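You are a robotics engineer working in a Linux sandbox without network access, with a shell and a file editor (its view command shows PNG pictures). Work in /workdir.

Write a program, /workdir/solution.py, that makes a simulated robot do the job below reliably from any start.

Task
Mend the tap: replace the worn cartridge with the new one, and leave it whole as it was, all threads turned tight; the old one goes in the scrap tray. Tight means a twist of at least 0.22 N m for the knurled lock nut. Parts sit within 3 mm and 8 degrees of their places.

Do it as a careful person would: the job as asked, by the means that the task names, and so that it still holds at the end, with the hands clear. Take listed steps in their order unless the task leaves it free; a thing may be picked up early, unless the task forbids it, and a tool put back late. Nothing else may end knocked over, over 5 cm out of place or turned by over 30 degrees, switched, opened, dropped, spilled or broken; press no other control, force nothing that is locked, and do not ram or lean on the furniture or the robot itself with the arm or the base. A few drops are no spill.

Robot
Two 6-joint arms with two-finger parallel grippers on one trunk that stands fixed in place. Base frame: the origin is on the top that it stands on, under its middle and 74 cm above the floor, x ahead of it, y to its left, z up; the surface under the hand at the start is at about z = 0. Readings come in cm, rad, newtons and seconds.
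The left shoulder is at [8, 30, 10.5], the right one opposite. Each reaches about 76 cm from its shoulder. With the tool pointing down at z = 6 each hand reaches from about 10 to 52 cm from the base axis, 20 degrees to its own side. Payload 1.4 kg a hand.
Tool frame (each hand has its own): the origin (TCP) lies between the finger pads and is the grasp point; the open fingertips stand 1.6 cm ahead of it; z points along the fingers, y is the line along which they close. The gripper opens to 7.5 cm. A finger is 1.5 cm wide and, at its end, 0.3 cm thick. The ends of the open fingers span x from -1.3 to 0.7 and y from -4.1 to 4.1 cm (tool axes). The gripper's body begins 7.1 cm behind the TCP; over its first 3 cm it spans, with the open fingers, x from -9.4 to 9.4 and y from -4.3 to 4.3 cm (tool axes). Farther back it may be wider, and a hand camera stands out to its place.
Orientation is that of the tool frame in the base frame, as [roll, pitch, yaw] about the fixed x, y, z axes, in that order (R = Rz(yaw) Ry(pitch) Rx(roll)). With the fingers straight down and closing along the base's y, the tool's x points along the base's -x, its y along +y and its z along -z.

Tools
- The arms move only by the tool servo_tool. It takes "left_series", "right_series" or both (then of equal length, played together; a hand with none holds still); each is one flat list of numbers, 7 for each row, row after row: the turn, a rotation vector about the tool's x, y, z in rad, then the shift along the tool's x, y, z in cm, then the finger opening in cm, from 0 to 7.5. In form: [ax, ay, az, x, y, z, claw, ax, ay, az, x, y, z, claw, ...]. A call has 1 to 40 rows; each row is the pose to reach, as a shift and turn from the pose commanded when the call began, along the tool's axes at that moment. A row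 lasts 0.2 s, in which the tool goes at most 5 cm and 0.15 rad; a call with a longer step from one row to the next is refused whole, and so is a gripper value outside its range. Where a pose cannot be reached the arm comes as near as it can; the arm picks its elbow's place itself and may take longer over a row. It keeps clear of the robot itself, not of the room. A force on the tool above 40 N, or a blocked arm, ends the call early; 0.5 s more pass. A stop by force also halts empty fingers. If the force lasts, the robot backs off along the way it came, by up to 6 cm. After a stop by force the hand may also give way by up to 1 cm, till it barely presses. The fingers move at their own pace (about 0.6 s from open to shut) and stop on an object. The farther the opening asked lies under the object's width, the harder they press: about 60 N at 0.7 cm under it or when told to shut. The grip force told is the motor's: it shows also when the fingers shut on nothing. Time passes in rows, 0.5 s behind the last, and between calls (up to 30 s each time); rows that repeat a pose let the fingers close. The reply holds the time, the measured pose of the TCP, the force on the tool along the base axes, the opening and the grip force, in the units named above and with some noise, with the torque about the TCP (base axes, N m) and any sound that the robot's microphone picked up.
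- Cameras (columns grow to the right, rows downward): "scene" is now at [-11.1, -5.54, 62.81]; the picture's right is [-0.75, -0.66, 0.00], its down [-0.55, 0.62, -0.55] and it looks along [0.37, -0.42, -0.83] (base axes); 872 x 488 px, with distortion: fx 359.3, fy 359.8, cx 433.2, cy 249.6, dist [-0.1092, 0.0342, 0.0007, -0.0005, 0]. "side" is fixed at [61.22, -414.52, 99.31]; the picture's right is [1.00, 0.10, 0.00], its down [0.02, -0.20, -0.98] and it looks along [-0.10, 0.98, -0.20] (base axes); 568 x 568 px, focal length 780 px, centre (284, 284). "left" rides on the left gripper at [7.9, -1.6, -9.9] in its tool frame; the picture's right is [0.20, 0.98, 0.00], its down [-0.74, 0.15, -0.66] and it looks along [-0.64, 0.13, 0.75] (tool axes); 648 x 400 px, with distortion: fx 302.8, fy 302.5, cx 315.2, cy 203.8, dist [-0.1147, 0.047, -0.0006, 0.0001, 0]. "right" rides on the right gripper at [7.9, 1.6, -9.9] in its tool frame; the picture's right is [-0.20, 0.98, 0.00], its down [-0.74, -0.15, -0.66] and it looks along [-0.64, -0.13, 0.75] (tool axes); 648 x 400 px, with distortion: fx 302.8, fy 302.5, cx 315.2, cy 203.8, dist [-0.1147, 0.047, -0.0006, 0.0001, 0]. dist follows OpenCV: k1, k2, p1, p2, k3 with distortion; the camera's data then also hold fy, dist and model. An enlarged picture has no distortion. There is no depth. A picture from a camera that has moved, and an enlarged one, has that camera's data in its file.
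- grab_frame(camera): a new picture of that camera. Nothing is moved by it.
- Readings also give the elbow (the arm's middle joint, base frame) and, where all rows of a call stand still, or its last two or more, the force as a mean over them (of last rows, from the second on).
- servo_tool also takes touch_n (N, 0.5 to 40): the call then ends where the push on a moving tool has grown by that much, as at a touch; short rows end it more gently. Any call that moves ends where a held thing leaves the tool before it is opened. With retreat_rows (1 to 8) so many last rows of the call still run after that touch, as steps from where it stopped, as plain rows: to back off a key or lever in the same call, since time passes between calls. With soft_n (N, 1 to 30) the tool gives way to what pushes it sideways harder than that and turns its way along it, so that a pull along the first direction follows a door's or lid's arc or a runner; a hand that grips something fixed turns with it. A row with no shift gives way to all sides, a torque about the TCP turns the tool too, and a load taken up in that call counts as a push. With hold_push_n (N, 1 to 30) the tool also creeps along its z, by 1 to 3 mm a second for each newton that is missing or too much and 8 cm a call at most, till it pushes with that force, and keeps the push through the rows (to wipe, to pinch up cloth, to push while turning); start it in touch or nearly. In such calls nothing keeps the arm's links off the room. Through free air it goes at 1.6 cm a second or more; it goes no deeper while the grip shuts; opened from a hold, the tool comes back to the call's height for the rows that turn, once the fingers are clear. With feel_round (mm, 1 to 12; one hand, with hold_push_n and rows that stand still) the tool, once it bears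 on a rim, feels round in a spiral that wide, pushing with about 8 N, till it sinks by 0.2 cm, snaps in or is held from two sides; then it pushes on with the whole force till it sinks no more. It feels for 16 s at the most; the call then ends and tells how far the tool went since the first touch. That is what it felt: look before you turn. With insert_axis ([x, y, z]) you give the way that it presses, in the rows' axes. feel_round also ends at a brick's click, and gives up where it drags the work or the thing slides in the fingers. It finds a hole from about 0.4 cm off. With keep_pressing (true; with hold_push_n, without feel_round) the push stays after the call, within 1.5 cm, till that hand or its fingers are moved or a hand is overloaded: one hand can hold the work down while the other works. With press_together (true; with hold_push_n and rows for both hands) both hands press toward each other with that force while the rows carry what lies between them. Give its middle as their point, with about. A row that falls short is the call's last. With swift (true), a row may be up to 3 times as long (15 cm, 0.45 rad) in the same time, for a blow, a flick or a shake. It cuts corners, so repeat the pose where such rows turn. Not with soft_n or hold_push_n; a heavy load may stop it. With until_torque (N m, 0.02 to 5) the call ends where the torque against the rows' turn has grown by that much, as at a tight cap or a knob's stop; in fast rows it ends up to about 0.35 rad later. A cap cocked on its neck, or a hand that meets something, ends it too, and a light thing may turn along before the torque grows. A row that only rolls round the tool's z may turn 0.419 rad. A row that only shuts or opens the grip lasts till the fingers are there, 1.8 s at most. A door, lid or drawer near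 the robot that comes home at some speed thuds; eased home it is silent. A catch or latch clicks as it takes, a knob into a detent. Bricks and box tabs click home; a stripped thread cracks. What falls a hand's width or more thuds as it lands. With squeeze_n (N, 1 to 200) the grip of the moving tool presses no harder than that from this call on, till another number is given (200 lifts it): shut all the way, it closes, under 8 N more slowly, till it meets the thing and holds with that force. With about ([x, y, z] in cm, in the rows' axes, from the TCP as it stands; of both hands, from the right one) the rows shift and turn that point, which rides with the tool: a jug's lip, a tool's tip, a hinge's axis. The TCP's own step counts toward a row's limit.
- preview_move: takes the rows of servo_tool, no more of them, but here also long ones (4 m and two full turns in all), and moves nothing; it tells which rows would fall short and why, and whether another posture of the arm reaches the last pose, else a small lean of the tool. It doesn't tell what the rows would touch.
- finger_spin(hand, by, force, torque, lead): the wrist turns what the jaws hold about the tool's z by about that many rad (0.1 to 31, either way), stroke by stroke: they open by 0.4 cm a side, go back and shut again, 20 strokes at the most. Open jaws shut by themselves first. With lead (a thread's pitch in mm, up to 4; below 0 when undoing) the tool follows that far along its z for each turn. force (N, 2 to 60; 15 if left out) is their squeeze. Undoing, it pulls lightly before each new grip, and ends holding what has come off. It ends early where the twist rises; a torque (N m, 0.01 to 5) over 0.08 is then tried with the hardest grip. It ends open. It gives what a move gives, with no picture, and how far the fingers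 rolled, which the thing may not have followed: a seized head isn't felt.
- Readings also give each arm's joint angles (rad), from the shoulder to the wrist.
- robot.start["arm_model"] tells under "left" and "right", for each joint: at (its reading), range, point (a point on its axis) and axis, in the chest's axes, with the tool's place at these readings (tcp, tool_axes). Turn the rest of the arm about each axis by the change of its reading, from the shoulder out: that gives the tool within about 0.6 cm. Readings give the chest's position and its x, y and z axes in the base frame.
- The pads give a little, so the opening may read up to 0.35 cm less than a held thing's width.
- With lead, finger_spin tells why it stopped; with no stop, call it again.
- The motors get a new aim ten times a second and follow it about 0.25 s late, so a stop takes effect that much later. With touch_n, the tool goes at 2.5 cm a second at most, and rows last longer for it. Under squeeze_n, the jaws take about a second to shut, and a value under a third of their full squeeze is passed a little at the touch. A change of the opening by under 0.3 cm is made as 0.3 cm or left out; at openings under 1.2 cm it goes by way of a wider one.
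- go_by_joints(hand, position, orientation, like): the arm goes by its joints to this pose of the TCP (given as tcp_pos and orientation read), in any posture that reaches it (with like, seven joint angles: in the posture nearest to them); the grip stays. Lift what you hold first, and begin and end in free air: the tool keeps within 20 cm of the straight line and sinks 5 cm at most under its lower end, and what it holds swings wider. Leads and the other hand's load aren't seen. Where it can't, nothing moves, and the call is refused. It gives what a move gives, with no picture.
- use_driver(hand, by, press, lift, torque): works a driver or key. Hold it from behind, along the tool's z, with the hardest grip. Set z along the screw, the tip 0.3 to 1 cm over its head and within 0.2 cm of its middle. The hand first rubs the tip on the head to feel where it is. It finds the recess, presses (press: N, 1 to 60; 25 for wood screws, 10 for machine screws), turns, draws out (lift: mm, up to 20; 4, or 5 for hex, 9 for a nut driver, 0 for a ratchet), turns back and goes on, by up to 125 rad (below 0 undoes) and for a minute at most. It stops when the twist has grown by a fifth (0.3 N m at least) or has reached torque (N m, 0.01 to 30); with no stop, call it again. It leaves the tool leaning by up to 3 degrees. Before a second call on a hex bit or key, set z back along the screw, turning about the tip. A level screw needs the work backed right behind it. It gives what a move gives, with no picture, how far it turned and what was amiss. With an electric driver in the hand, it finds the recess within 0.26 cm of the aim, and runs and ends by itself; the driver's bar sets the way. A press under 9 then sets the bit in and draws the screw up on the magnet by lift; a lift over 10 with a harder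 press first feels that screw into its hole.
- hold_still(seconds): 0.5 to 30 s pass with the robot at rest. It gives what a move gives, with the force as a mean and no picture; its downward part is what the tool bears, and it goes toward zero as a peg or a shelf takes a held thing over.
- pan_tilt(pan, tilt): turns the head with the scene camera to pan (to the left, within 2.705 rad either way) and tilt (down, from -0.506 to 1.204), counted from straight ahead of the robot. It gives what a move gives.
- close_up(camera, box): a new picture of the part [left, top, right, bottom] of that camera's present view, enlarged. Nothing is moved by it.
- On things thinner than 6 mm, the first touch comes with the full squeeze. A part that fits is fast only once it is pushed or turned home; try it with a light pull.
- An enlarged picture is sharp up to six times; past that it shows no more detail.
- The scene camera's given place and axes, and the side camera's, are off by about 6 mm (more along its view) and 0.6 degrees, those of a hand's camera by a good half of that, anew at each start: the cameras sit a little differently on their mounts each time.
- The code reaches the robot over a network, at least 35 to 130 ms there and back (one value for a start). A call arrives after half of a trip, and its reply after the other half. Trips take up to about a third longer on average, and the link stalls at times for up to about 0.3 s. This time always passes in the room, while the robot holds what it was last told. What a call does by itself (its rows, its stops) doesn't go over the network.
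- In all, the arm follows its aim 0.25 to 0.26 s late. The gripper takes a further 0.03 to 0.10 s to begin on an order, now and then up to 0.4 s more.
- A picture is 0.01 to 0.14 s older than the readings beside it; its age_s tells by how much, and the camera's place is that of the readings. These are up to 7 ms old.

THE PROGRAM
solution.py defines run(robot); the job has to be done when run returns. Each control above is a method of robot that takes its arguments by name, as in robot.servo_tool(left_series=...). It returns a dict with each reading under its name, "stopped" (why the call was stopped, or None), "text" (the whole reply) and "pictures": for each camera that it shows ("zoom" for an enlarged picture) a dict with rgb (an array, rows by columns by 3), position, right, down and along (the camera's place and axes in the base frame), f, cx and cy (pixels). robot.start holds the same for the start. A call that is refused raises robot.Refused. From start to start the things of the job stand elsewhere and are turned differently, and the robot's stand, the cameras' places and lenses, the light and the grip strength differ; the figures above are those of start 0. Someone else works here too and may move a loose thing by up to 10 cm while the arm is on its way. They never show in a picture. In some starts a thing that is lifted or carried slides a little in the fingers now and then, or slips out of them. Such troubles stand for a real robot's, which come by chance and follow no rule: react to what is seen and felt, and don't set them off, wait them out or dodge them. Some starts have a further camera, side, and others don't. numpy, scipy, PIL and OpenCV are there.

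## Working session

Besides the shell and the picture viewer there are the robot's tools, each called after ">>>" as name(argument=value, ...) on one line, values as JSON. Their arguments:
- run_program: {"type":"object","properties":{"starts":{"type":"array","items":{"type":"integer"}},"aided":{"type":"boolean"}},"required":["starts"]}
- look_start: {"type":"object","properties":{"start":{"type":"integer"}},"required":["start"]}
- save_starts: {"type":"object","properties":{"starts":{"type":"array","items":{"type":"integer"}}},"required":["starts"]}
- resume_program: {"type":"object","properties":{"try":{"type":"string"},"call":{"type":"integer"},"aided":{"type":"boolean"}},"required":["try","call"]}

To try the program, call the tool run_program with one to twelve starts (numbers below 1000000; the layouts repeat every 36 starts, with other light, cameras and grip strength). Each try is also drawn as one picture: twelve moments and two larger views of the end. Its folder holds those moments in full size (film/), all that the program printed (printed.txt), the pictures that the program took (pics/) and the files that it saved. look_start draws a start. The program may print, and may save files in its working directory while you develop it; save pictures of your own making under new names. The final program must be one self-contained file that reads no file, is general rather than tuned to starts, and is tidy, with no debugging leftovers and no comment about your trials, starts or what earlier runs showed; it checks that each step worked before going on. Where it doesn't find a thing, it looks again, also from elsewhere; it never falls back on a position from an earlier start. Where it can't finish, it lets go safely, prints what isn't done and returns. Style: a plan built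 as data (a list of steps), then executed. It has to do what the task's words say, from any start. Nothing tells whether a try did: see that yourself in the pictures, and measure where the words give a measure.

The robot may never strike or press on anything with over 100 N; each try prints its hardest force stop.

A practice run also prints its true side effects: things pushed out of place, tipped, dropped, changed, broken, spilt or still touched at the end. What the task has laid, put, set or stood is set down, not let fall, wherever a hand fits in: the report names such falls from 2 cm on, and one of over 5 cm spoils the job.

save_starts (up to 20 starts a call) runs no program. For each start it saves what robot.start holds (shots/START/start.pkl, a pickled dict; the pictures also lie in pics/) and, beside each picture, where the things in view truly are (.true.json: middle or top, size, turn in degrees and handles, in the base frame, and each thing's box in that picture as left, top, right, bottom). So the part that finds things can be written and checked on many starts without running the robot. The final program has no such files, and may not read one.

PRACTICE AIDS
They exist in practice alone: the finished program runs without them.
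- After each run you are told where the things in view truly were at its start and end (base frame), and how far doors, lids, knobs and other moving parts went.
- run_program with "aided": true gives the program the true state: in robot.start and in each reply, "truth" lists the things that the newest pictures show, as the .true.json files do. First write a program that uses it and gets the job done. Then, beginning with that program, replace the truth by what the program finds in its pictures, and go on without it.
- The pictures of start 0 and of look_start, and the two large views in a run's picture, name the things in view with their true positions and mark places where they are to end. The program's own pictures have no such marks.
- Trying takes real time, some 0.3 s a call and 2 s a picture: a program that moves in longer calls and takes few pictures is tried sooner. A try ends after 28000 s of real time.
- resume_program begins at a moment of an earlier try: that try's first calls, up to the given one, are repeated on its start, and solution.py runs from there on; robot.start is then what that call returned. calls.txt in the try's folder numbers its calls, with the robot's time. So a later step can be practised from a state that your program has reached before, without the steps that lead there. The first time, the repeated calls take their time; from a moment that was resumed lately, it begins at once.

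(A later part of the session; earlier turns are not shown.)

```bash
cd /workdir; cat src/a_geom.py src/b_parts.py src/c_see.py
```

```text
"""Mends the tap: takes it apart, swaps the cartridge and puts it together again.

Lengths are in cm. Wide views find the tap; each hand is calibrated on the tap's board and then measures
the parts by fitting their outlines to its own pictures. PLAN, at the end, lists the steps.
"""
import collections
import contextlib
import copy
import dataclasses
import functools
import itertools

import cv2
import numpy as np
from numpy.lib.stride_tricks import sliding_window_view
from scipy.ndimage import binary_closing, binary_opening, distance_transform_edt, maximum_filter1d
from scipy.optimize import least_squares
from scipy.spatial import ConvexHull
from scipy.spatial.transform import Rotation

UP = np.array([0.0, 0.0, 1.0])

Fit = collections.namedtuple("Fit", "pose information support")
Sighting = collections.namedtuple("Sighting", "shot screens fits")
Block = collections.namedtuple("Block", "place half rounding top")


# ---------------------------------------------------------------- poses

def rot(vector):
    return cv2.Rodrigues(np.asarray(vector, float))[0]


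def rotvec(matrix):
    return Rotation.from_matrix(matrix).as_rotvec()


def unit(v):
    return v / np.maximum(np.linalg.norm(v, axis=-1, keepdims=True), 1e-12)


def wrap(angle, period=2 * np.pi):
    return (angle + period / 2) % period - period / 2


def turn_between(a, b):
    """The shortest rotation that takes direction a to direction b."""
    axis = np.cross(a, b) + [0, 1e-9, 0]
    return rot(unit(axis) * np.arctan2(np.linalg.norm(axis), a @ b))


def circle(count, radius=1.0, z=0.0):
    angles = np.arange(count) * 2 * np.pi / count
    return np.c_[radius * np.cos(angles), radius * np.sin(angles), np.full(count, z)]


def sphere(count):
    """Directions that are spread evenly all round."""
    k = np.arange(count) + 0.5
    z, around = 1 - 2 * k / count, np.pi * (1 + 5 ** 0.5) * k
    return np.c_[np.sqrt(1 - z * z)[:, None] * np.c_[np.cos(around), np.sin(around)], z]


def corners_of(xs, ys, zs):
    return np.array([(x, y, z) for x in xs for y in ys for z in zs], float)


class Pose:
    """A rigid placement: rotation R and position p (cm)."""

    def __init__(self, R=None, p=(0, 0, 0)):
        self.R = np.eye(3) if R is None else np.array(R, float)
        self.p = np.array(p, float)

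    def __matmul__(self, other):
        if isinstance(other, Pose):
            return Pose(self.R @ other.R, self.R @ other.p + self.p)
        return np.asarray(other, float) @ self.R.T + self.p

    def inv(self):
        return Pose(self.R.T, -self.R.T @ self.p)

    def shifted(self, by):
        return Pose(self.R, self.p + by)

    def nudged(self, twist):
        """Turned about its own origin by twist[:3] and shifted by twist[3:], in the outer axes."""
        return Pose(rot(twist[:3]) @ self.R, self.p + twist[3:])

    def twist_to(self, other):
        return np.r_[rotvec(other.R @ self.R.T), other.p - self.p]

    @property
    def yaw(self):
        return np.arctan2(-self.R[0, 1], self.R[1, 1])

    @property
    def tilt(self):
        return np.arccos(np.clip(self.R[2, 2], -1, 1))


def upright(yaw, p=(0, 0, 0)):
    return Pose(rot(yaw * UP), p)


def pointing_down(yaw, p=(0, 0, 0)):
    return Pose(rot(yaw * UP) @ np.diag([-1.0, 1.0, -1.0]), p)


# ---------------------------------------------------------------- shapes

class Solid:
    """A shape as sampled edges, each with the normals of its two faces."""

    def __init__(self):
        self.edges = np.zeros((0, 13))
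        self.tests = []
        self.pieces = []

    def _add(self, point, tangent, normal_a, normal_b, crease):
        columns = np.broadcast_arrays(point, tangent, normal_a, normal_b)
        rows = np.concatenate(columns, axis=-1).reshape(-1, 12)
        self.edges = np.vstack([self.edges, np.c_[rows, np.full(len(rows), crease)]])

    def lathe(self, profile, creases=()):
        """Adds a turned body; profile is its counter-clockwise outline as (radius, height)."""
        profile = np.array(profile, float)
        step = np.roll(profile, -1, axis=0) - profile
        normals = unit(np.c_[step[:, 1], -step[:, 0]])
        angles = np.arange(72) * np.pi / 36

        def swept(rz, turn=0.0):
            a = angles + turn
            return np.c_[rz[0] * np.cos(a), rz[0] * np.sin(a), np.full(len(a), rz[1])]

        for i, corner in enumerate(profile):
            convex = step[i - 1, 0] * step[i, 1] - step[i - 1, 1] * step[i, 0] > 0
            if corner[0] > 0 and (convex or i in creases):
                self._add(swept(corner), swept((1, 0), np.pi / 2),
                          swept(normals[i - 1]), swept(normals[i]), i in creases)
            length = np.linalg.norm(step[i])
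            if normals[i, 0] > 0.1 and length > 0.4:
                for t in np.linspace(0, 1, int(length / 0.15) + 2)[1:-1]:
                    self._add(swept(corner + t * step[i]), swept(step[i] / length),
                              swept(normals[i], -np.pi / 72), swept(normals[i], np.pi / 72), False)

        def inside(points):
            r, z = np.hypot(points[..., 0], points[..., 1]), points[..., 2]
            odd = np.zeros(r.shape, bool)
            for (r0, z0), (dr, dz) in zip(profile, step):
                if dz:
                    t = (z - z0) / dz
                    odd ^= (t >= 0) & (t < 1) & (r < r0 + t * dr)
            return odd

        self.tests.append(inside)
        points = np.vstack([circle(16, r, z) for r, z in profile if r > 0])
        self.pieces.append(points[ConvexHull(points).vertices])
        return self

    def hull(self, corners, creases=False, spacing=0.12):
        """Adds the convex body that has these corners."""
        corners = np.array(corners, float)
        hull = ConvexHull(corners)
        planes = hull.equations
        for face, others in enumerate(hull.neighbors):
            for k, other in enumerate(others):
                if other > face and planes[face, :3] @ planes[other, :3] < 0.999:
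                    a, b = corners[np.delete(hull.simplices[face], k)]
                    t = np.linspace(0, 1, int(np.linalg.norm(b - a) / spacing) + 3)[1:-1, None]
                    self._add(a + t * (b - a), unit(b - a), planes[face, :3], planes[other, :3], creases)
        planes = np.unique(planes.round(6), axis=0)
        self.tests.append(lambda points: np.all(points @ planes[:, :3].T + planes[:, 3] < 0, axis=-1))
        self.pieces.append(corners)
        return self

    def box(self, xs, ys, zs, creases=False, spacing=0.12):
        return self.hull(corners_of(xs, ys, zs), creases, spacing)

    def inside(self, points):
        return np.any([test(points) for test in self.tests], axis=0)

    def hides(self, points, eye):
        """Which of the points the solid hides from the eye (both in its own frame)."""
        corners, ways = np.vstack(self.pieces), unit(eye - points) + 1e-12
        crossings = np.array([corners.min(axis=0) - points, corners.max(axis=0) - points]) / ways
        enter = np.maximum(crossings.min(axis=0).max(axis=1), 0.08)
        leave = np.minimum(crossings.max(axis=0).min(axis=1), np.linalg.norm(eye - points, axis=1))
        steps = enter[:, None] + np.arange(0, (leave - enter).max(initial=0), 0.12)
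        within = steps < leave[:, None]
        within[within] = self.inside((points[:, None] + steps[..., None] * ways[:, None])[within])
        return within.any(axis=1)

    def outline(self, eye):
        """Points and tangents of the edges that show from the eye."""
        point, tangent, normal_a, normal_b = np.split(self.edges[:, :12], 4, axis=1)
        front_a, front_b = (np.sum(n * (eye - point), axis=1) > 0 for n in (normal_a, normal_b))
        shown = np.flatnonzero((front_a != front_b) | (front_a & front_b & (self.edges[:, 12] > 0)))
        lifted = point[shown] + 0.02 * unit(normal_a[shown] + normal_b[shown])
        shown = shown[~self.hides(lifted, eye)]
        return point[shown], tangent[shown]


# ---------------------------------------------------------------- pictures

class Shot:
    """A picture with its camera model; pose places the camera (x right, y down, z along)."""

    def __init__(self, picture, gain=1.0, camera=None):
        self.gain, self.camera = np.float32(gain), camera
        self.image = picture["rgb"].astype(np.float32) * self.gain
        self.size = np.array(self.image.shape[1::-1])
        self.focal = np.array([picture["f"], picture.get("fy", picture["f"])])
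        self.centre = np.array([picture["cx"], picture["cy"]]) - 0.5
        self.dist = np.array(picture.get("dist", np.zeros(5)), float)
        axes = np.column_stack([picture[k] for k in ("right", "down", "along")])
        self.pose = Pose(Rotation.from_matrix(axes).as_matrix(), picture["position"])

    def placed(self, pose):
        moved = copy.copy(self)
        moved.pose = pose
        return moved

    def project(self, points):
        local = (np.asarray(points, float) - self.pose.p) @ self.pose.R
        depth = np.maximum(local[..., 2], 1e-3)
        x, y = np.clip(local[..., 0] / depth, -9, 9), np.clip(local[..., 1] / depth, -9, 9)
        k1, k2, p1, p2, k3 = self.dist
        r2 = x * x + y * y
        radial = 1 + r2 * (k1 + r2 * (k2 + r2 * k3))
        return np.stack([x * radial + 2 * p1 * x * y + p2 * (r2 + 2 * x * x),
                         y * radial + p1 * (r2 + 2 * y * y) + 2 * p2 * x * y], -1) * self.focal + self.centre

    def rays(self, pixels):
        flat = (np.asarray(pixels, float).reshape(-1, 1, 2) - self.centre) / self.focal
        flat = cv2.undistortPointsIter(flat, np.eye(3), self.dist, None, None, (3, 30, 1e-9)).reshape(-1, 2)
        return unit(np.c_[flat, np.ones(len(flat))] @ self.pose.R.T)

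    def at_height(self, pixels, z):
        rays = self.rays(pixels)
        return self.pose.p + rays * ((z - self.pose.p[2]) / rays[:, 2])[:, None]

    def within(self, pixels, margin=0):
        return np.all((pixels >= margin) & (pixels <= self.size - 1 - margin), axis=-1)

    def scale_at(self, point):
        """Pixels per cm at a point."""
        return self.focal[0] / max((point - self.pose.p) @ self.pose.R[:, 2], 1.0)

    def normals(self, points, tangents):
        pixels = self.project(points)
        along = unit(self.project(points + 0.01 * tangents) - pixels)
        return pixels, np.stack([along[..., 1], -along[..., 0]], -1)

    def covered(self, pieces):
        """Which pixels show one of the convex pieces, each given by its corners."""
        mask = np.zeros(self.image.shape[:2], np.uint8)
        for piece in pieces:
            pixels = np.clip(self.project(np.vstack([piece, (piece + np.roll(piece, 1, 0)) / 2])), -9999, 9999)
            cv2.fillConvexPoly(mask, cv2.convexHull(pixels.round().astype(np.int32)), 1)
        return mask > 0


def sample(image, pixels):
    grid = pixels.reshape(len(pixels), -1, 2).astype(np.float32)
    values = cv2.remap(image, grid[..., 0], grid[..., 1], cv2.INTER_LINEAR, borderMode=cv2.BORDER_REPLICATE)
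    return values.reshape(pixels.shape[:-1] + image.shape[2:])


def widened(mask, radius):
    disc = cv2.getStructuringElement(cv2.MORPH_ELLIPSE, (2 * radius + 1,) * 2)
    return cv2.dilate(mask.astype(np.float32), disc)


def profiles(image, pixels, normals, offsets):
    """The image along each normal, averaged over three neighbouring lines."""
    sideways = np.stack([-normals[:, 1], normals[:, 0]], -1)
    lines = pixels[:, None] + offsets[:, None] * normals[:, None]
    return sum(sample(image, lines + k * sideways[:, None]) for k in (-1, 0, 1)) / 3


def nearest_edges(image, pixels, normals, width, levels=None):
    """Offset along each normal to the most likely edge, and how clear that edge is (0 to 1).

    With levels, only a fall from above the first to below the second counts."""
    reach = int(4 * width) + 8
    offsets = 0.5 * np.arange(-reach, reach + 1)
    values = profiles(image, pixels, normals, offsets).reshape(len(pixels), len(offsets), -1)
    slope = np.linalg.norm(values[:, 7:-3] - values[:, 3:-7], axis=2)
    left, mid, right = slope[:, :-2], slope[:, 1:-1], slope[:, 2:]
    offsets = offsets[6:-6]
    clear = np.where((mid >= left) & (mid > right), mid ** 2 / (mid ** 2 + 14.0 ** 2), 0)
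    if levels:
        clear *= (values[:, :-12, 0] > levels[0]) & (values[:, 12:, 0] < levels[1])
    best = np.arange(len(pixels)), np.argmax(clear * np.exp(-0.5 * (offsets / width) ** 2), axis=1)
    bend = np.minimum(left[best] + right[best] - 2 * mid[best], -1e-6)
    return offsets[best[1]] + np.clip(0.25 * (left[best] - right[best]) / bend, -0.5, 0.5), clear[best]


def solve_pose(shot, pose, points, targets, normals, weights, prior, scale):
    """Moves pose so that its points project onto the lines through targets (robustly).

    prior is (pose, axes, spreads): the spreads of turn and shift along those axes.
    Returns the pose, its information matrix and the misses in pixels."""
    anchor, axes, spreads = prior
    stiff = np.kron(np.eye(2), axes.T) / np.asarray(spreads, float)[:, None]
    for _ in range(5):
        world = pose @ points
        pixels = shot.project(world)
        miss = np.sum((targets - pixels) * normals, axis=1)
        slope = np.stack([np.sum((shot.project(world + 1e-3 * e) - pixels) * normals, axis=1)
                          for e in np.eye(3)], 1) * 1e3
        jacobian = np.c_[np.cross(world - pose.p, slope), slope]
        w = weights / (1 + (miss / scale) ** 2) / (3 * scale) ** 2
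        information = jacobian.T @ (w[:, None] * jacobian) + stiff.T @ stiff
        pull = jacobian.T @ (w * miss) + stiff.T @ stiff @ pose.twist_to(anchor)
        pose = pose.nudged(np.linalg.solve(information, pull))
    return pose, information, miss


# ---------------------------------------------------------------- what the things look like

BENCH_COLOUR = np.array([100, 128, 150], np.float32)
BOARD = np.array([4.49, 9.99, 0.2, 0.67])
BODY_DOTS = np.array([(0, 7.505, 3.557), (0, -7.505, 3.557)])
BODY_TOP, STEM_TOP = 7.1, 11.2
THREAD_LEAD, THREAD_LENGTH = 0.15 / (2 * np.pi), 0.48
TAP_BLOCKS = [(0, (4.5, 10), 0, 0.8), (0, (1.2, 12.3), 0, 0.5), (0, (1.7, 9), 0, 3.56), (-3.2, (3.2, 1.05), 0, 4.2),
              (0, (0, 0), 2.8, 5.8), (0, (0, 0), 2.1, BODY_TOP)]
TRAY = np.array([6.5, 5.5, 2.8])
TRAY_FLOOR = 0.4
FINGER_OUTLINE = np.array([(0.63, 0.63, -0.5), (0.604, 0.278, 1.575), (0.604, 0, 1.575),
                           (-0.47, 0, 1.585), (-1.665, 0, 0.3), (-4.135, 0.16, -2.5)])


@functools.lru_cache(16)
def fingers_solid(opening):
    solid = Solid()
    waist = [(x, y, -0.7) for x in (0.65, -2.6) for y in (0, 0.7)]
    tip = [(x, y, 1.62) for x in (0.65, -0.5) for y in (0, 0.32)] + [(-1.7, 0, 0.3)]
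    knee = [(x, y, -2.5) for x in (0.65, -4.2) for y in (0, 1.35)]
    root = [(x, y, z) for x in (0.65, -9.4) for y in (0, 2.4) for z in (-4.4, -6.2)]
    for side in (-1, 1):
        for corners in (tip + waist, waist + knee, knee + root):
            solid.hull((np.array(corners) + [0, opening / 2, 0]) * [1, side, 1], spacing=0.9)
< truncated lines 346-561 >
... + t * (b - a), -side * unit(b - a)] for t in np.linspace(0.2, 0.8, count)]
    points, tangents = np.split(np.array(rows), 2, axis=1)
    pixels, normals = shot.normals(points, tangents)
    scale = shot.scale_at(np.zeros(3))
    steps = np.arange(-0.9, 0.91, 0.04) * scale
    shifts = np.array([(x, y) for x in steps for y in steps])[:, None]
    light = np.minimum(shot.image.max(axis=2), 90)
    contrast = sample(light, pixels + shifts + 0.1 * scale * normals) - sample(light, pixels + shifts - 0.1 * scale * normals)
    pose = Pose(p=shot.pose.R[:, :2] @ shifts[contrast.sum(axis=1).argmax(), 0] / scale)
    for width in np.array([0.15, 0.08, 0.05]) * scale:
        pixels, normals = shot.normals(pose @ points, tangents @ pose.R.T)
        offsets, clear = nearest_edges(shot.image, pixels, normals, width)
        prior = Pose(), np.eye(3), [0.003] * 3 + [0.3] * 3
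        pose, information, miss = solve_pose(shot, pose, points, pixels + offsets[:, None] * normals, normals,
                                             clear, prior, width / 4)
    return Fit(pose, information, np.mean(clear * (np.abs(miss) < 0.03 * scale)))


# ---------------------------------------------------------------- parts

WIDTHS = (0.2, 0.12, 0.07, 0.04, 0.03)      # how far an edge may be from the outline, round by round

# How far a part may be turned about, and shifted along, each of three axes
STANDING = [0.02, 0.02, 0.3, 2, 2, 1]
FLAT = [0.02, 0.02, 0.3, 2, 2, 0.2]
LYING = [0.2, 0.2, 0.2, 1, 1, 1]
IN_FINGERS = [0.015, 0.1, 0.3, 0.5, 0.05, 0.5]
ON_TAP = [0.06, 0.06, 0.2, 0.2, 0.15, 0.4]


def edge_field(shot, blur):
    """Per pixel, how much an edge there runs along or across, as the cosine and sine of twice its angle."""
    smooth = cv2.GaussianBlur(shot.image, (0, 0), 0.8)
    gx, gy = (cv2.Sobel(smooth, cv2.CV_32F, k, 1 - k) / 8 for k in (1, 0))
    xx, yy, xy = (gx * gx).sum(axis=2), (gy * gy).sum(axis=2), (gx * gy).sum(axis=2)
    return cv2.GaussianBlur(np.dstack([xx - yy, 2 * xy]) / (xx + yy + 6.0 ** 2)[..., None], (0, 0), blur)


def in_view(shot, points, screens):
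    """Which points lie in the picture and behind none of the screens (placed solids)."""
    shown = shot.within(shot.project(points), 3)
    for place, screen in screens:
        shown &= ~screen.hides(place.inv() @ points, place.inv() @ shot.pose.p)
    return shown


def seen_outline(shot, solid, pose, screens):
    points, tangents = solid.outline(pose.inv() @ shot.pose.p)
    shown = in_view(shot, pose @ points, screens)
    return points[shown], tangents[shown]


def right_colour(shot, part, pose, screens):
    """Whether enough of the part shows its colour; chrome may mirror the bench nearly all over."""
    points, share = pose @ part.filling, 0.04 if part.colour == "chrome" else 0.2
    shown = in_view(shot, points, screens)
    return np.sum(coloured(sample(shot.image, shot.project(points)), part.colour) & shown) > share * shown.sum()


def edge_scores(shot, field, pose, outline, shifts):
    """How well the outline follows edges, for each shift of the pose."""
    points, tangents = pose @ outline[0], outline[1] @ pose.R.T
    if len(points) < 10:
        return np.zeros(len(shifts))
    normals = shot.normals(points, tangents)[1]
    doubled = np.c_[normals[:, 0] ** 2 - normals[:, 1] ** 2, 2 * normals[:, 0] * normals[:, 1]]
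    return np.sum(sample(field, shot.project(points + shifts[:, None])) * doubled, axis=2).mean(axis=1)


def best_shift(shot, solid, pose, screens, axes, reach, depths):
    """The pose, shifted along two axes and in depth, at which the outline follows edges best."""
    steps = np.linspace(-reach, reach, 17)
    shifts = np.array([(a, b, depth) for a in steps for b in steps for depth in depths])
    shifts = shifts @ np.vstack([axes, unit(pose.p - shot.pose.p)])
    field = edge_field(shot, max(0.075 * reach * shot.scale_at(pose.p), 0.6))
    outline = [rows[::2] for rows in seen_outline(shot, solid, pose, screens)]
    return pose.shifted(shifts[edge_scores(shot, field, pose, outline, shifts).argmax()])


def refine(shot, part, pose, prior, screens, widths, solid=None):
    """Draws the part's outline onto the nearest edges; widths (cm) say how far these may be."""
    dots = [find_dots(shot, pose @ point, colour) for point, colour in zip(part.dots, (0, 2))]
    for width in np.maximum(np.array(widths) * shot.scale_at(pose.p), 0.9):
        points, tangents = seen_outline(shot, solid or part.solid, pose, screens)
        if len(points) < 20:
            return Fit(pose, np.eye(6), 0.0)
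        pixels, normals = shot.normals(pose @ points, tangents @ pose.R.T)
        offsets, clear = nearest_edges(shot.image, pixels, normals, width)
        marks = points, pixels + offsets[:, None] * normals, normals, clear
        marks = with_dots(marks, shot, pose, part.dots, dots, 5 * width)
        pose, information, miss = solve_pose(shot, pose, *marks, prior, width / 2)
    return Fit(pose, information, np.average(np.minimum(marks[3], 1) * (np.abs(miss) < width),
                                             weights=np.maximum(marks[3] / 3, 1)))


def likely_turns(shot, pose, screens):
    """The cartridge's pose, turned about its axis to where the edges of lugs and stem show best."""
    field = edge_field(shot, max(0.025 * shot.scale_at(pose.p), 0.6))
    turned = [pose @ upright(yaw) for yaw in np.radians(np.arange(-90, 90, 3))]
    outlines = [seen_outline(shot, CARTRIDGE_KEYS, p, screens + [(pose, CARTRIDGE_BODY)]) for p in turned]
    scores = np.array([edge_scores(shot, field, p, outline, np.zeros((1, 3)))[0] * len(outline[0])
                       for p, outline in zip(turned, outlines)])
    peaks = np.flatnonzero((scores >= np.roll(scores, 1)) & (scores >= np.roll(scores, -1)))
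    return [turned[i] for i in peaks[np.argsort(-scores[peaks])][:4]]


def fit_part(shot, part, guess, axes, spreads, screens, reach=0.6):
    """Fits a part near guess; spreads say how far it may turn about and shift along the axes."""
    solid = CARTRIDGE_BODY if part.keyed else part.solid
    free = min(spreads[3:]) > 0.5
    loosest = shot.pose.R.T[:2] if free else axes.T[np.argsort(spreads[3:])[1:]]
    pose = best_shift(shot, solid, guess, screens, loosest, reach, np.arange(-3, 4) * 0.4 if free else [0])
    fit = refine(shot, part, pose, (guess, axes, spreads), screens, WIDTHS, solid)
    return fit_keys(shot, part, fit, axes, spreads, screens)


def fit_keys(shot, part, fit, axes, spreads, screens):
    """Completes the fit of a cartridge's body by its turn."""
    if not part.keyed or fit.support < 0.3:
        return fit
    fits = [refine(shot, part, pose, (pose, axes, spreads), screens, (0.05, 0.03, 0.025))
            for pose in likely_turns(shot, fit.pose, screens)]
    return max(fits, key=lambda fit: fit.support)


def surroundings(part, pose, margin):
    """The corners of the space that a close-up of the part should show."""
    corners = corners_of((-1, 1), (-1, 1), (0, 1)) * [part.radius + margin, part.radius + margin, part.height]
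    return pose @ np.vstack([corners] + [(-5.5, 0, 3)] * (part is LEVER))


def close_up(robot, shot, points):
    """An enlarged picture of the part of shot, its camera's present view, that shows these points."""
    pixels = shot.project(points)
    low, high = pixels.min(axis=0), pixels.max(axis=0)
    half = shot.size / 2 * np.clip(np.max((high - low) / shot.size), 0.17, 0.98)
    middle = np.clip((low + high) / 2, half + 1, shot.size - half - 1)
    box = np.r_[middle - half, middle + half].round().tolist()
    return Shot(robot.close_up(camera=shot.camera, box=box)["pictures"]["zoom"], shot.gain).placed(shot.pose)


# ---------------------------------------------------------------- parts that lie any way up

EYES = sphere(200)


@functools.cache
def sketches(part):
    """For each of EYES, points (from the part's middle) and tangents spread along the outline seen from there."""
    rows = []
    for eye in EYES:
        points, tangents = part.solid.outline(part.middle + 20 * eye)
        apart = np.unique(np.round(points / 0.3), axis=0, return_index=True)[1]
        rows.append(np.c_[points - part.middle, tangents][np.resize(np.random.default_rng(0).permutation(apart), 56)])
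    return np.array(rows)


@functools.cache
def attitudes(part):
    """Rotations in which the part may lie, and how likely each is."""
    ups = [(up, 1.0) for up in flat_rests(part)]
    if part is LEVER:
        rows = [(rot(yaw * UP) @ turn_between(up, UP), weight) for up, weight in ups + [(up, 0.85) for up in sphere(50)]
                for yaw in np.radians(np.arange(0, 360, 7.5))]
    else:
        rows = [(turn_between(UP, axis), weight) for axis, weight in ups + [(axis, 0.85) for axis in sphere(350)]]
    return [np.array(column) for column in zip(*rows)]


def edge_maps(shot, wanted):
    """For each of eight directions, how near a wanted pixel with an edge of that direction is."""
    field = edge_field(shot, 0.5) * wanted[..., None]
    maps = [np.maximum(field @ np.float32(way[:2]), 0) ** 2 for way in circle(8)]
    maps = np.array([cv2.GaussianBlur(widened(strength, 2), (0, 0), 1.2) for strength in maps])
    return maps - 0.6 * maps.mean(axis=0)


def match_sketches(shot, part, maps, place):
    """The poses of the part, lying on about this point, whose outlines follow the edges best; with their scores."""
    turns, weights = attitudes(part)
    centres = place - (turns[:, 2] @ (part.corners - part.middle).T).min(axis=1)[:, None] * UP
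    eyes = np.einsum("oij,oi->oj", turns, unit(shot.pose.p - centres))
    rows, back = sketches(part)[np.argmax(eyes @ EYES.T, axis=1)], turns.transpose(0, 2, 1)
    pixels, normals = shot.normals(rows[..., :3] @ back + centres[:, None], rows[..., 3:] @ back)
    origin, pitch = shot.project(centres.mean(axis=0)), 0.22 * shot.scale_at(centres.mean(axis=0))
    half, slack = 40, 7
    steps = pitch * np.arange(-half - slack, half + slack + 1)
    grid = origin + np.stack(np.meshgrid(steps, steps), -1)
    patches = np.array([sample(strength, grid) for strength in maps]) * shot.within(grid)
    windows = sliding_window_view(patches, (2 * slack + 1,) * 2, axis=(1, 2))
    ways = np.round(np.arctan2(normals[..., 1], normals[..., 0]) * 8 / np.pi).astype(int) % 8
    cells = np.clip(np.round((pixels - origin) / pitch).astype(int), -half, half) + half
    scores = sum(windows[way, row, column] for way, column, row in zip(ways.T, *cells.T))
    best = scores.max(axis=(1, 2)) * weights * (1 - 0.02 * place[2])
    for i in np.argsort(-best)[:6]:
        shift = np.array(np.unravel_index(scores[i].argmax(), scores[i].shape))[::-1] - slack
        centre = shot.at_height(shot.project(centres[i]) + pitch * shift, centres[i, 2])[0]
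        yield best[i], Pose(turns[i], centre - turns[i] @ part.middle)


def likely_poses(shot, part, places, screens):
    """Poses in which the part may lie on one of the places, in groups by where they show; the likeliest first."""
    place, fingers = screens[0]
    free = widened(shot.covered([place @ piece for piece in fingers.pieces]), 3) == 0
    colour = free & (coloured(shot.image, part.colour) | ((shot.image.min(axis=2) > 120) & (part is NEW)))
    maps, off_colour = edge_maps(shot, widened(colour, 3) * free), np.float32(distance_transform_edt(~colour))
    pixels = shot.project(places + 1.5 * UP)
    near = shot.within(pixels) & (sample(off_colour, pixels) < [2 * shot.scale_at(place) for place in places])
    groups = []
    for _, pose in sorted((match for place in places[near] for match in match_sketches(shot, part, maps, place)),
                          key=lambda match: -match[0])[:300]:
        way = unit(pose @ part.middle - shot.pose.p)
        group = next((group for group in groups
                      if np.linalg.norm(np.cross(way, group[0] @ part.middle - shot.pose.p)) < 2.5), None)
        if group is None:
            if len(groups) < 5 and right_colour(shot, part, pose, screens):
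                groups.append([pose])
        elif len(group) < 8 and not any(alike(part, pose, other) for other in group):
            group.append(pose)
    return groups


def alike(part, a, b):
    turned = np.linalg.norm((a.R - b.R)[:, 0 if part is LEVER else 2:])
    return turned < 0.45 and np.linalg.norm(a @ part.middle - b @ part.middle) < 1.0


def even_support(shot, part, pose, screens):
    """How well the outline follows edges all along its length; what is hidden counts as doubtful."""
    points, tangents = part.solid.outline(pose.inv() @ shot.pose.p)
    (pixels, normals), scale = shot.normals(pose @ points, tangents @ pose.R.T), shot.scale_at(pose.p)
    apart = np.unique(np.round(pixels / (0.15 * scale)), axis=0, return_index=True)[1]
    if len(apart) < 20 or not right_colour(shot, part, pose, screens):
        return 0.0
    points, pixels, width = pose @ points[apart], pixels[apart], max(0.03 * scale, 0.9)
    offsets, clear = nearest_edges(shot.image, pixels, normals[apart], width)
    borne = np.where(in_view(shot, points, screens), clear * (np.abs(offsets) < width), 0.3)
    lengthwise = np.argsort(np.linalg.svd(pixels - pixels.mean(axis=0), full_matrices=False)[0][:, 0])
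    return np.cbrt(np.prod([third.mean() for third in np.array_split(borne[lengthwise], 3)]))


def flattened(shot, part, fit, screens):
    """The fit with the part flat on the bench, which settles its distance, if the picture shows that as well."""
    middle = fit.pose @ part.middle
    pose = tipped_flat(part, fit.pose, middle)
    sight_line, height = middle - shot.pose.p, (pose @ part.corners)[:, 2].min()
    if off_flat(part, fit.pose) > 0.45 or abs(height) > 2:
        return fit
    pose = pose.shifted(-sight_line * height / sight_line[2])
    flat = refine(shot, part, pose, (pose, np.eye(3), FLAT), screens, WIDTHS)
    return flat if flat.support > fit.support - 0.05 else fit


def fit_lying(shot, zoom, part, guess, screens):
    """Fits the part from a rough guess in shot, then in its close-up."""
    pose = refine(shot, part, guess, (guess, np.eye(3), LYING), screens, (0.3, 0.18)).pose
    fit = refine(zoom, part, pose, (pose, np.eye(3), LYING), screens, WIDTHS)
    fit = flattened(zoom, part, fit_keys(zoom, part, fit, np.eye(3), LYING, screens), screens)
    return fit._replace(support=even_support(zoom, part, fit.pose, screens))


def agreed(part, first, second):
    """Those fits in two sightings that the other sighting bears out, with the support that both give."""
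    for own, other in ((first, second), (second, first)):
        for fit in own.fits:
            prior = fit.pose, np.eye(3), [0.02] * 3 + [0.5] * 3
            check = refine(other.shot, part, fit.pose, prior, other.screens, (0.3, 0.15, 0.08, 0.05)).pose
            if np.linalg.norm(check.p - fit.pose.p) < 1.2:
                yield fit._replace(support=np.sqrt(fit.support * even_support(other.shot, part, check, other.screens)))
```

```bash
cd /workdir; sed -n 26,160p src/b_parts.py; sed -n 1,90p src/c_see.py
```

```text
        for corners in (tip + waist, waist + knee, knee + root):
            solid.hull((np.array(corners) + [0, opening / 2, 0]) * [1, side, 1], spacing=0.9)
    return solid.box((-9.4, 0.7), (-4.4, 4.4), (-8.5, -6.1), spacing=1.5)


def hand_points(opening):
    """Points on the gripper, its camera and the wrist, in the tool's frame; all but the tips with a margin."""
    finger = [(0.6, 0.3, 1.6), (-0.5, 0.3, 1.6), (-1.7, 0.5, 0.3), (0.6, 0.7, -0.7), (-2.9, 0.9, -1.0),
              (-4.2, 1.4, -2.3), (0.7, 1.6, -3), (-6.7, 2, -3.6), (-9.8, 2.4, -3.9), (-9.8, 0, -3.9), (0.9, 2.5, -5.4)]
    fingers = [(x, side * (y + opening / 2), z) for x, y, z in finger for side in (-1, 1)]
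    palm = corners_of(np.linspace(-9.6, 1, 6), (-2.2, 0, 2.2), [-5.8])
    camera = np.vstack([corners_of([x], np.linspace(-3.2, 3.2, 4), [z])
                        for x, z in ((3, -8), (5, -9), (7.2, -8.9), (9.4, -8.8), (10.8, -10.6))])
    wrist = np.vstack([circle(8, 5, -13), circle(12, 11, -15)[3:10]]) - [4.4, 0, 0]
    return np.vstack([fingers, palm, camera, wrist])


def cartridge_body():
    return Solid().lathe([(0, 0), (1.58, 0), (1.75, 0.17), (1.75, 3.4), (1.65, 3.5), (1.2, 3.5),
                          (1.2, 5.54), (1.09, 5.65), (0, 5.65)], creases=(5,))


def with_keys(solid):
    """Adds the cartridge's square stem and its two lugs."""
    solid.box((-0.445, 0.445), (-0.445, 0.445), (5.55, 7.6), spacing=0.07)
    for side in (-1, 1):
        solid.box((-0.235, 0.235), (1.6 * side, 2.045 * side), (2.66, 3.48), spacing=0.07)
    return solid


def lever_solid():
    hub = [(0.5, 0), (2.1, 0), (2.1, 2.56), (1.79, 2.86), (0, 2.86), (0, 1.9), (0.5, 1.9)]
    handle = [(x, side * y, z) for side in (-1, 1) for x, low, high in ((-1.2, 1.99, 2.66), (-9.14, 3.1, 3.81))
              for y, z in ((0.79, low), (0.94, low + 0.15), (0.94, high - 0.15), (0.79, high))]
    return Solid().lathe(hub, creases=(0, 1)).hull(handle, spacing=0.2)


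@dataclasses.dataclass(eq=False)
class Part:
    """A part of the tap; its frame has the origin under its axis and, when fitted, the tap's axes."""

    name: str
    solid: Solid
    colour: str
    width: float            # across the fingers
    waist: tuple            # the heights between which it has that width
    grip: float             # height of the TCP over its foot
    seat: float             # height of its foot when it is fitted
    entry: float            # height of its foot where the close fit begins
    keyed: bool = False
    dots: tuple = ()

    def __post_init__(self):
        self.corners = np.vstack(self.solid.pieces)
        low, high = self.corners.min(axis=0), self.corners.max(axis=0)
        self.radius, self.height, self.middle = high[1], high[2], (low + high) / 2
        points = np.random.default_rng(0).uniform(low, high, (1500, 3))
        self.filling = points[self.solid.inside(points)][:200]
        self.opening, self.least_opening = min(self.width + 2.0, 7.5), self.width + 1.0
        self.clear = BODY_TOP if self.keyed else STEM_TOP       # height of its foot when just free of the tap
        self.pinch = np.mean(self.waist) * UP


CARTRIDGE_BODY, CARTRIDGE_KEYS = cartridge_body(), with_keys(Solid())
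TAP_BODY = (Solid().lathe([(0, 0), (2.8, 0), (2.8, 5.8), (2.1, 5.8), (2.1, 7.1), (1.7, 7.1), (1.7, 3.5), (0, 3.5)])
            .box((-1.6, 1.6), (-8.9, 8.9), (0.7, 3.4), spacing=2))
CARTRIDGE = dict(solid=with_keys(cartridge_body()), width=2.4, waist=(3.6, 5.5), grip=5.35, seat=3.6, entry=BODY_TOP,
                 keyed=True)
WORN = Part("worn cartridge", colour="tan", **CARTRIDGE)
NEW = Part("new cartridge", colour="blue", **CARTRIDGE)
NUT = Part("lock nut", Solid().lathe([(2.16, 0.08), (2.24, 0), (2.38, 0), (2.45, 0.08), (2.45, 1.45), (2.37, 1.53),
                                      (1.315, 1.53), (1.255, 1.47), (1.255, 1.22), (2.16, 1.22)], creases=(0, 2, 9)),
           "brass", width=4.9, waist=(0, 1.53), grip=1.85, seat=5.92, entry=8.05)
RING = Part("red ring", Solid().lathe([(1.34, 0), (1.62, 0), (1.7, 0.08), (1.7, 0.85), (1.62, 0.93), (1.34, 0.93),
                                       (1.26, 0.85), (1.26, 0.08)]),
            "red", width=3.4, waist=(0, 0.93), grip=1.75, seat=7.45, entry=9.25)
DOME = Part("dome", Solid().lathe([(2.52, 0), (2.8, 0), (2.8, 1.92), (1.595, 3.25), (1.275, 3.25), (1.26, 3.1),
                                   (2.5, 1.8)], creases=(0, 1, 2, 3, 4, 6)),
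            "chrome", width=5.6, waist=(0, 1.92), grip=1.95, seat=5.8, entry=7.45)
LEVER = Part("lever", lever_solid(), "chrome", width=4.2, waist=(0, 2.56), grip=2.2, seat=9.3, entry=STEM_TOP,
             dots=((0, 0.8, 2.864), (0, -0.8, 2.864)))


def side_rests(part):
    """Directions in the part's frame that point up when it lies on its side."""
    return unit(np.array([(0.13, 1, 0), (0.13, -1, 0)])) if part is LEVER else circle(60)


def head_rest(part):
    """The direction in the part's frame that points up when it lies upside down."""
    return unit(np.array([-0.09 * (part is LEVER), 0, -1]))


def flat_rests(part):
    return np.array([UP, head_rest(part), *side_rests(part)])


def off_flat(part, pose):
    """The angle by which the part is tipped out of its nearest flat rest."""
    return np.arccos(min(np.max(flat_rests(part) @ pose.R[2]), 1))


def tipped_flat(part, pose, pivot):
    ups = flat_rests(part)
    return Pose(turn_between(pose.R @ ups[np.argmax(ups @ pose.R[2])], UP), pivot) @ pose.shifted(-pivot)


def white_balance(shot):
    """The channel gains that bring the bench top in front of the robot to BENCH_COLOUR."""
    pixels = shot.project([(x, y, 0) for x in range(4, 41) for y in range(-50, 51)])
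    colours = sample(shot.image, pixels[shot.within(pixels)]) + 1
    bluish = (colours[:, 1] > 50) & (colours[:, 2] > 1.05 * colours[:, 0]) & (colours[:, 2] < 2.4 * colours[:, 0])
    return BENCH_COLOUR / np.median(colours[bluish], axis=0) if bluish.sum() > 30 else 1.0


def coloured(image, name):
    """Which pixels of a white-balanced image have the named colour."""
    r, g, b = np.moveaxis(image + 1, -1, 0)
    if name == "bench":
        return (np.abs(np.log(b / r) - 0.42) < 0.2) & (np.abs(np.log(g / r) - 0.26) < 0.12) & (g > 42) & (g < 190)
    if name == "benchlike":
        return (np.abs(np.log(b / r) - 0.42) < 0.26) & (np.abs(np.log(g / r) - 0.26) < 0.16) & (g > 22)
    if name == "red":
        return (r - g) / (r + g + 30) > 0.33
    yellowness = (r - b) / (r + b + 30)
    if name == "blue":
        return (yellowness < -0.4) & (b > 1.4 * g)
    if name == "chrome":
        return (yellowness > -0.3) & (yellowness < 0.15) & ~coloured(image, "bench")
    if name == "tan":
        return (yellowness > 0.05) & (yellowness < 0.3) & (g > 0.78 * r)
    return (g > 0.55 * r) & (g < 0.95 * r) & (yellowness > (0.39 if name == "brass" else 0.15))


# ---------------------------------------------------------------- the tap's board

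def board_outline(eye, spacing=0.3):
    """Points, tangents and outward directions along the board's silhouette, in the tap's frame."""
    a, b, low, high = BOARD
    corners = np.array([(a, b), (-a, b), (-a, -b), (a, -b), (a, b)])
    rows = []
    for p, q in zip(corners[:-1], corners[1:]):
        along = unit(q - p)
        out = np.array([along[1], -along[0]])
        z = low if (eye[:2] - p) @ out > 0 else high
        rows += [np.r_[p + t * (q - p), z, along, 0, out, 0]
                 for t in np.linspace(0.04, 0.96, int(np.abs(q - p).round().max() / spacing))]
    return np.split(np.array(rows), 3, axis=1)


def find_dots(shot, point, colour):
    """Centres of the red (colour 0) or blue (colour 2) spots that are as large as a dot at point."""
    image = shot.image
    excess = image[..., colour] - image[..., 1 - colour // 2]
    strength = excess / (2 * image[..., colour] - excess + 30)
    count, labels, stats, _ = cv2.connectedComponentsWithStats((strength > 0.36).astype(np.uint8))
    area = shot.scale_at(point) ** 2
    centres = []
    for i in range(1, count):
        x, y, w, h, size = stats[i]
        corners = np.array([(x, y), (x + w, y + h)])
        if 0.1 * area < size < 1.3 * area and size > 0.5 * w * h and shot.within(corners, 3).all():
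            box = np.s_[y - 2:y + h + 2, x - 2:x + w + 2]
            weight = np.clip(1.6 * excess[box] / np.median(excess[box][labels[box] == i]) - 0.4, 0, 1)
            moments = cv2.moments(weight.astype(np.float32))
            centres.append((x - 2 + moments["m10"] / moments["m00"], y - 2 + moments["m01"] / moments["m00"]))
    return np.array(centres).reshape(-1, 2)


def with_dots(marks, shot, pose, points, dots, reach):
    """Adds to marks (points, targets, normals, weights) the dots that lie within reach pixels of their points."""
    for point, found in zip(points, dots):
        gaps = np.linalg.norm(found - shot.project(pose @ point), axis=1)
        if len(gaps) and gaps.min() < reach:
            extra = [point] * 2, [found[gaps.argmin()]] * 2, np.eye(2), [30.0] * 2
            marks = [np.concatenate(pair) for pair in zip(marks, extra)]
    return marks


def board_marks(shot, warmth, pose, width):
    """Pairs the board's outline with the edges between wood and bench."""
    points, tangents, _ = board_outline(pose.inv() @ shot.pose.p)
    pixels, normals = shot.normals(pose @ points, tangents @ pose.R.T)
    offsets, clear = nearest_edges(warmth, pixels, -normals, width, levels=(20, -6))
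    return points, pixels - offsets[:, None] * normals, normals, clear * shot.within(pixels, 4)


def sight_board(shot, guess, spreads, reach):
    """Fits the tap's board and dots; guess may be reach cm off. Returns a Fit."""
    warmth = shot.image[..., 0] - shot.image[..., 2]
    dots = [find_dots(shot, guess @ point, colour) for point, colour in zip(BODY_DOTS, (0, 2))]
    points, _, out = board_outline(guess.inv() @ shot.pose.p, 0.8)
    steps = np.arange(-reach, reach + 0.01, 0.25)
    shifts = np.array([(x, y, 0) for x in steps for y in steps])[:, None]
    sign = np.clip(warmth / 15, -1, 1)
    trials = []
    for yaw in np.arange(-2, 3) * 0.015 * reach:
        turned = guess.nudged(np.r_[yaw * UP, 0, 0, 0])
        inner, outer = (shot.project(turned @ (points + d * out) + shifts) for d in (-0.35, 0.35))
        scores = (np.minimum(sample(sign, inner), -sample(sign, outer)).clip(0) * shot.within(inner)).sum(1)
        trials.append((scores.max(), turned.shifted(shifts[scores.argmax(), 0])))
    pose = max(trials, key=lambda trial: trial[0])[1]
    for width in np.maximum(np.array([0.6, 0.3, 0.15, 0.1]) * shot.scale_at(pose.p), 1.2):
        marks = with_dots(board_marks(shot, warmth, pose, width), shot, pose, BODY_DOTS, dots, 3 * width)
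        pose, information, miss = solve_pose(shot, pose, *marks, (guess, np.eye(3), spreads), width / 4)
    weights = marks[3] * (np.abs(miss) < 0.3 * width + 0.5)
    return Fit(pose, information, weights.sum() / 300)


# ---------------------------------------------------------------- the fingers

def sight_fingers(shot, opening):
    """Where the tool's frame lies, from its fingers' outline; shot is placed in the supposed frame."""
    rows = []
    for side in (-1, 1):
        corners = (FINGER_OUTLINE + [0, opening / 2, 0]) * [1, side, 1]
        for a, b, count in zip(corners[:-1], corners[1:], (12, 3, 6, 6, 10)):
            rows += [np.r_[a + t * (b - a), -side * unit(b - a)] for t in np.linspace(0.2, 0.8, count)]
    points, tangents = np.split(np.array(rows), 2, axis=1)
    pixels, normals = shot.normals(points, tangents)
    scale = shot.scale_at(np.zeros(3))
    steps = np.arange(-0.9, 0.91, 0.04) * scale
```

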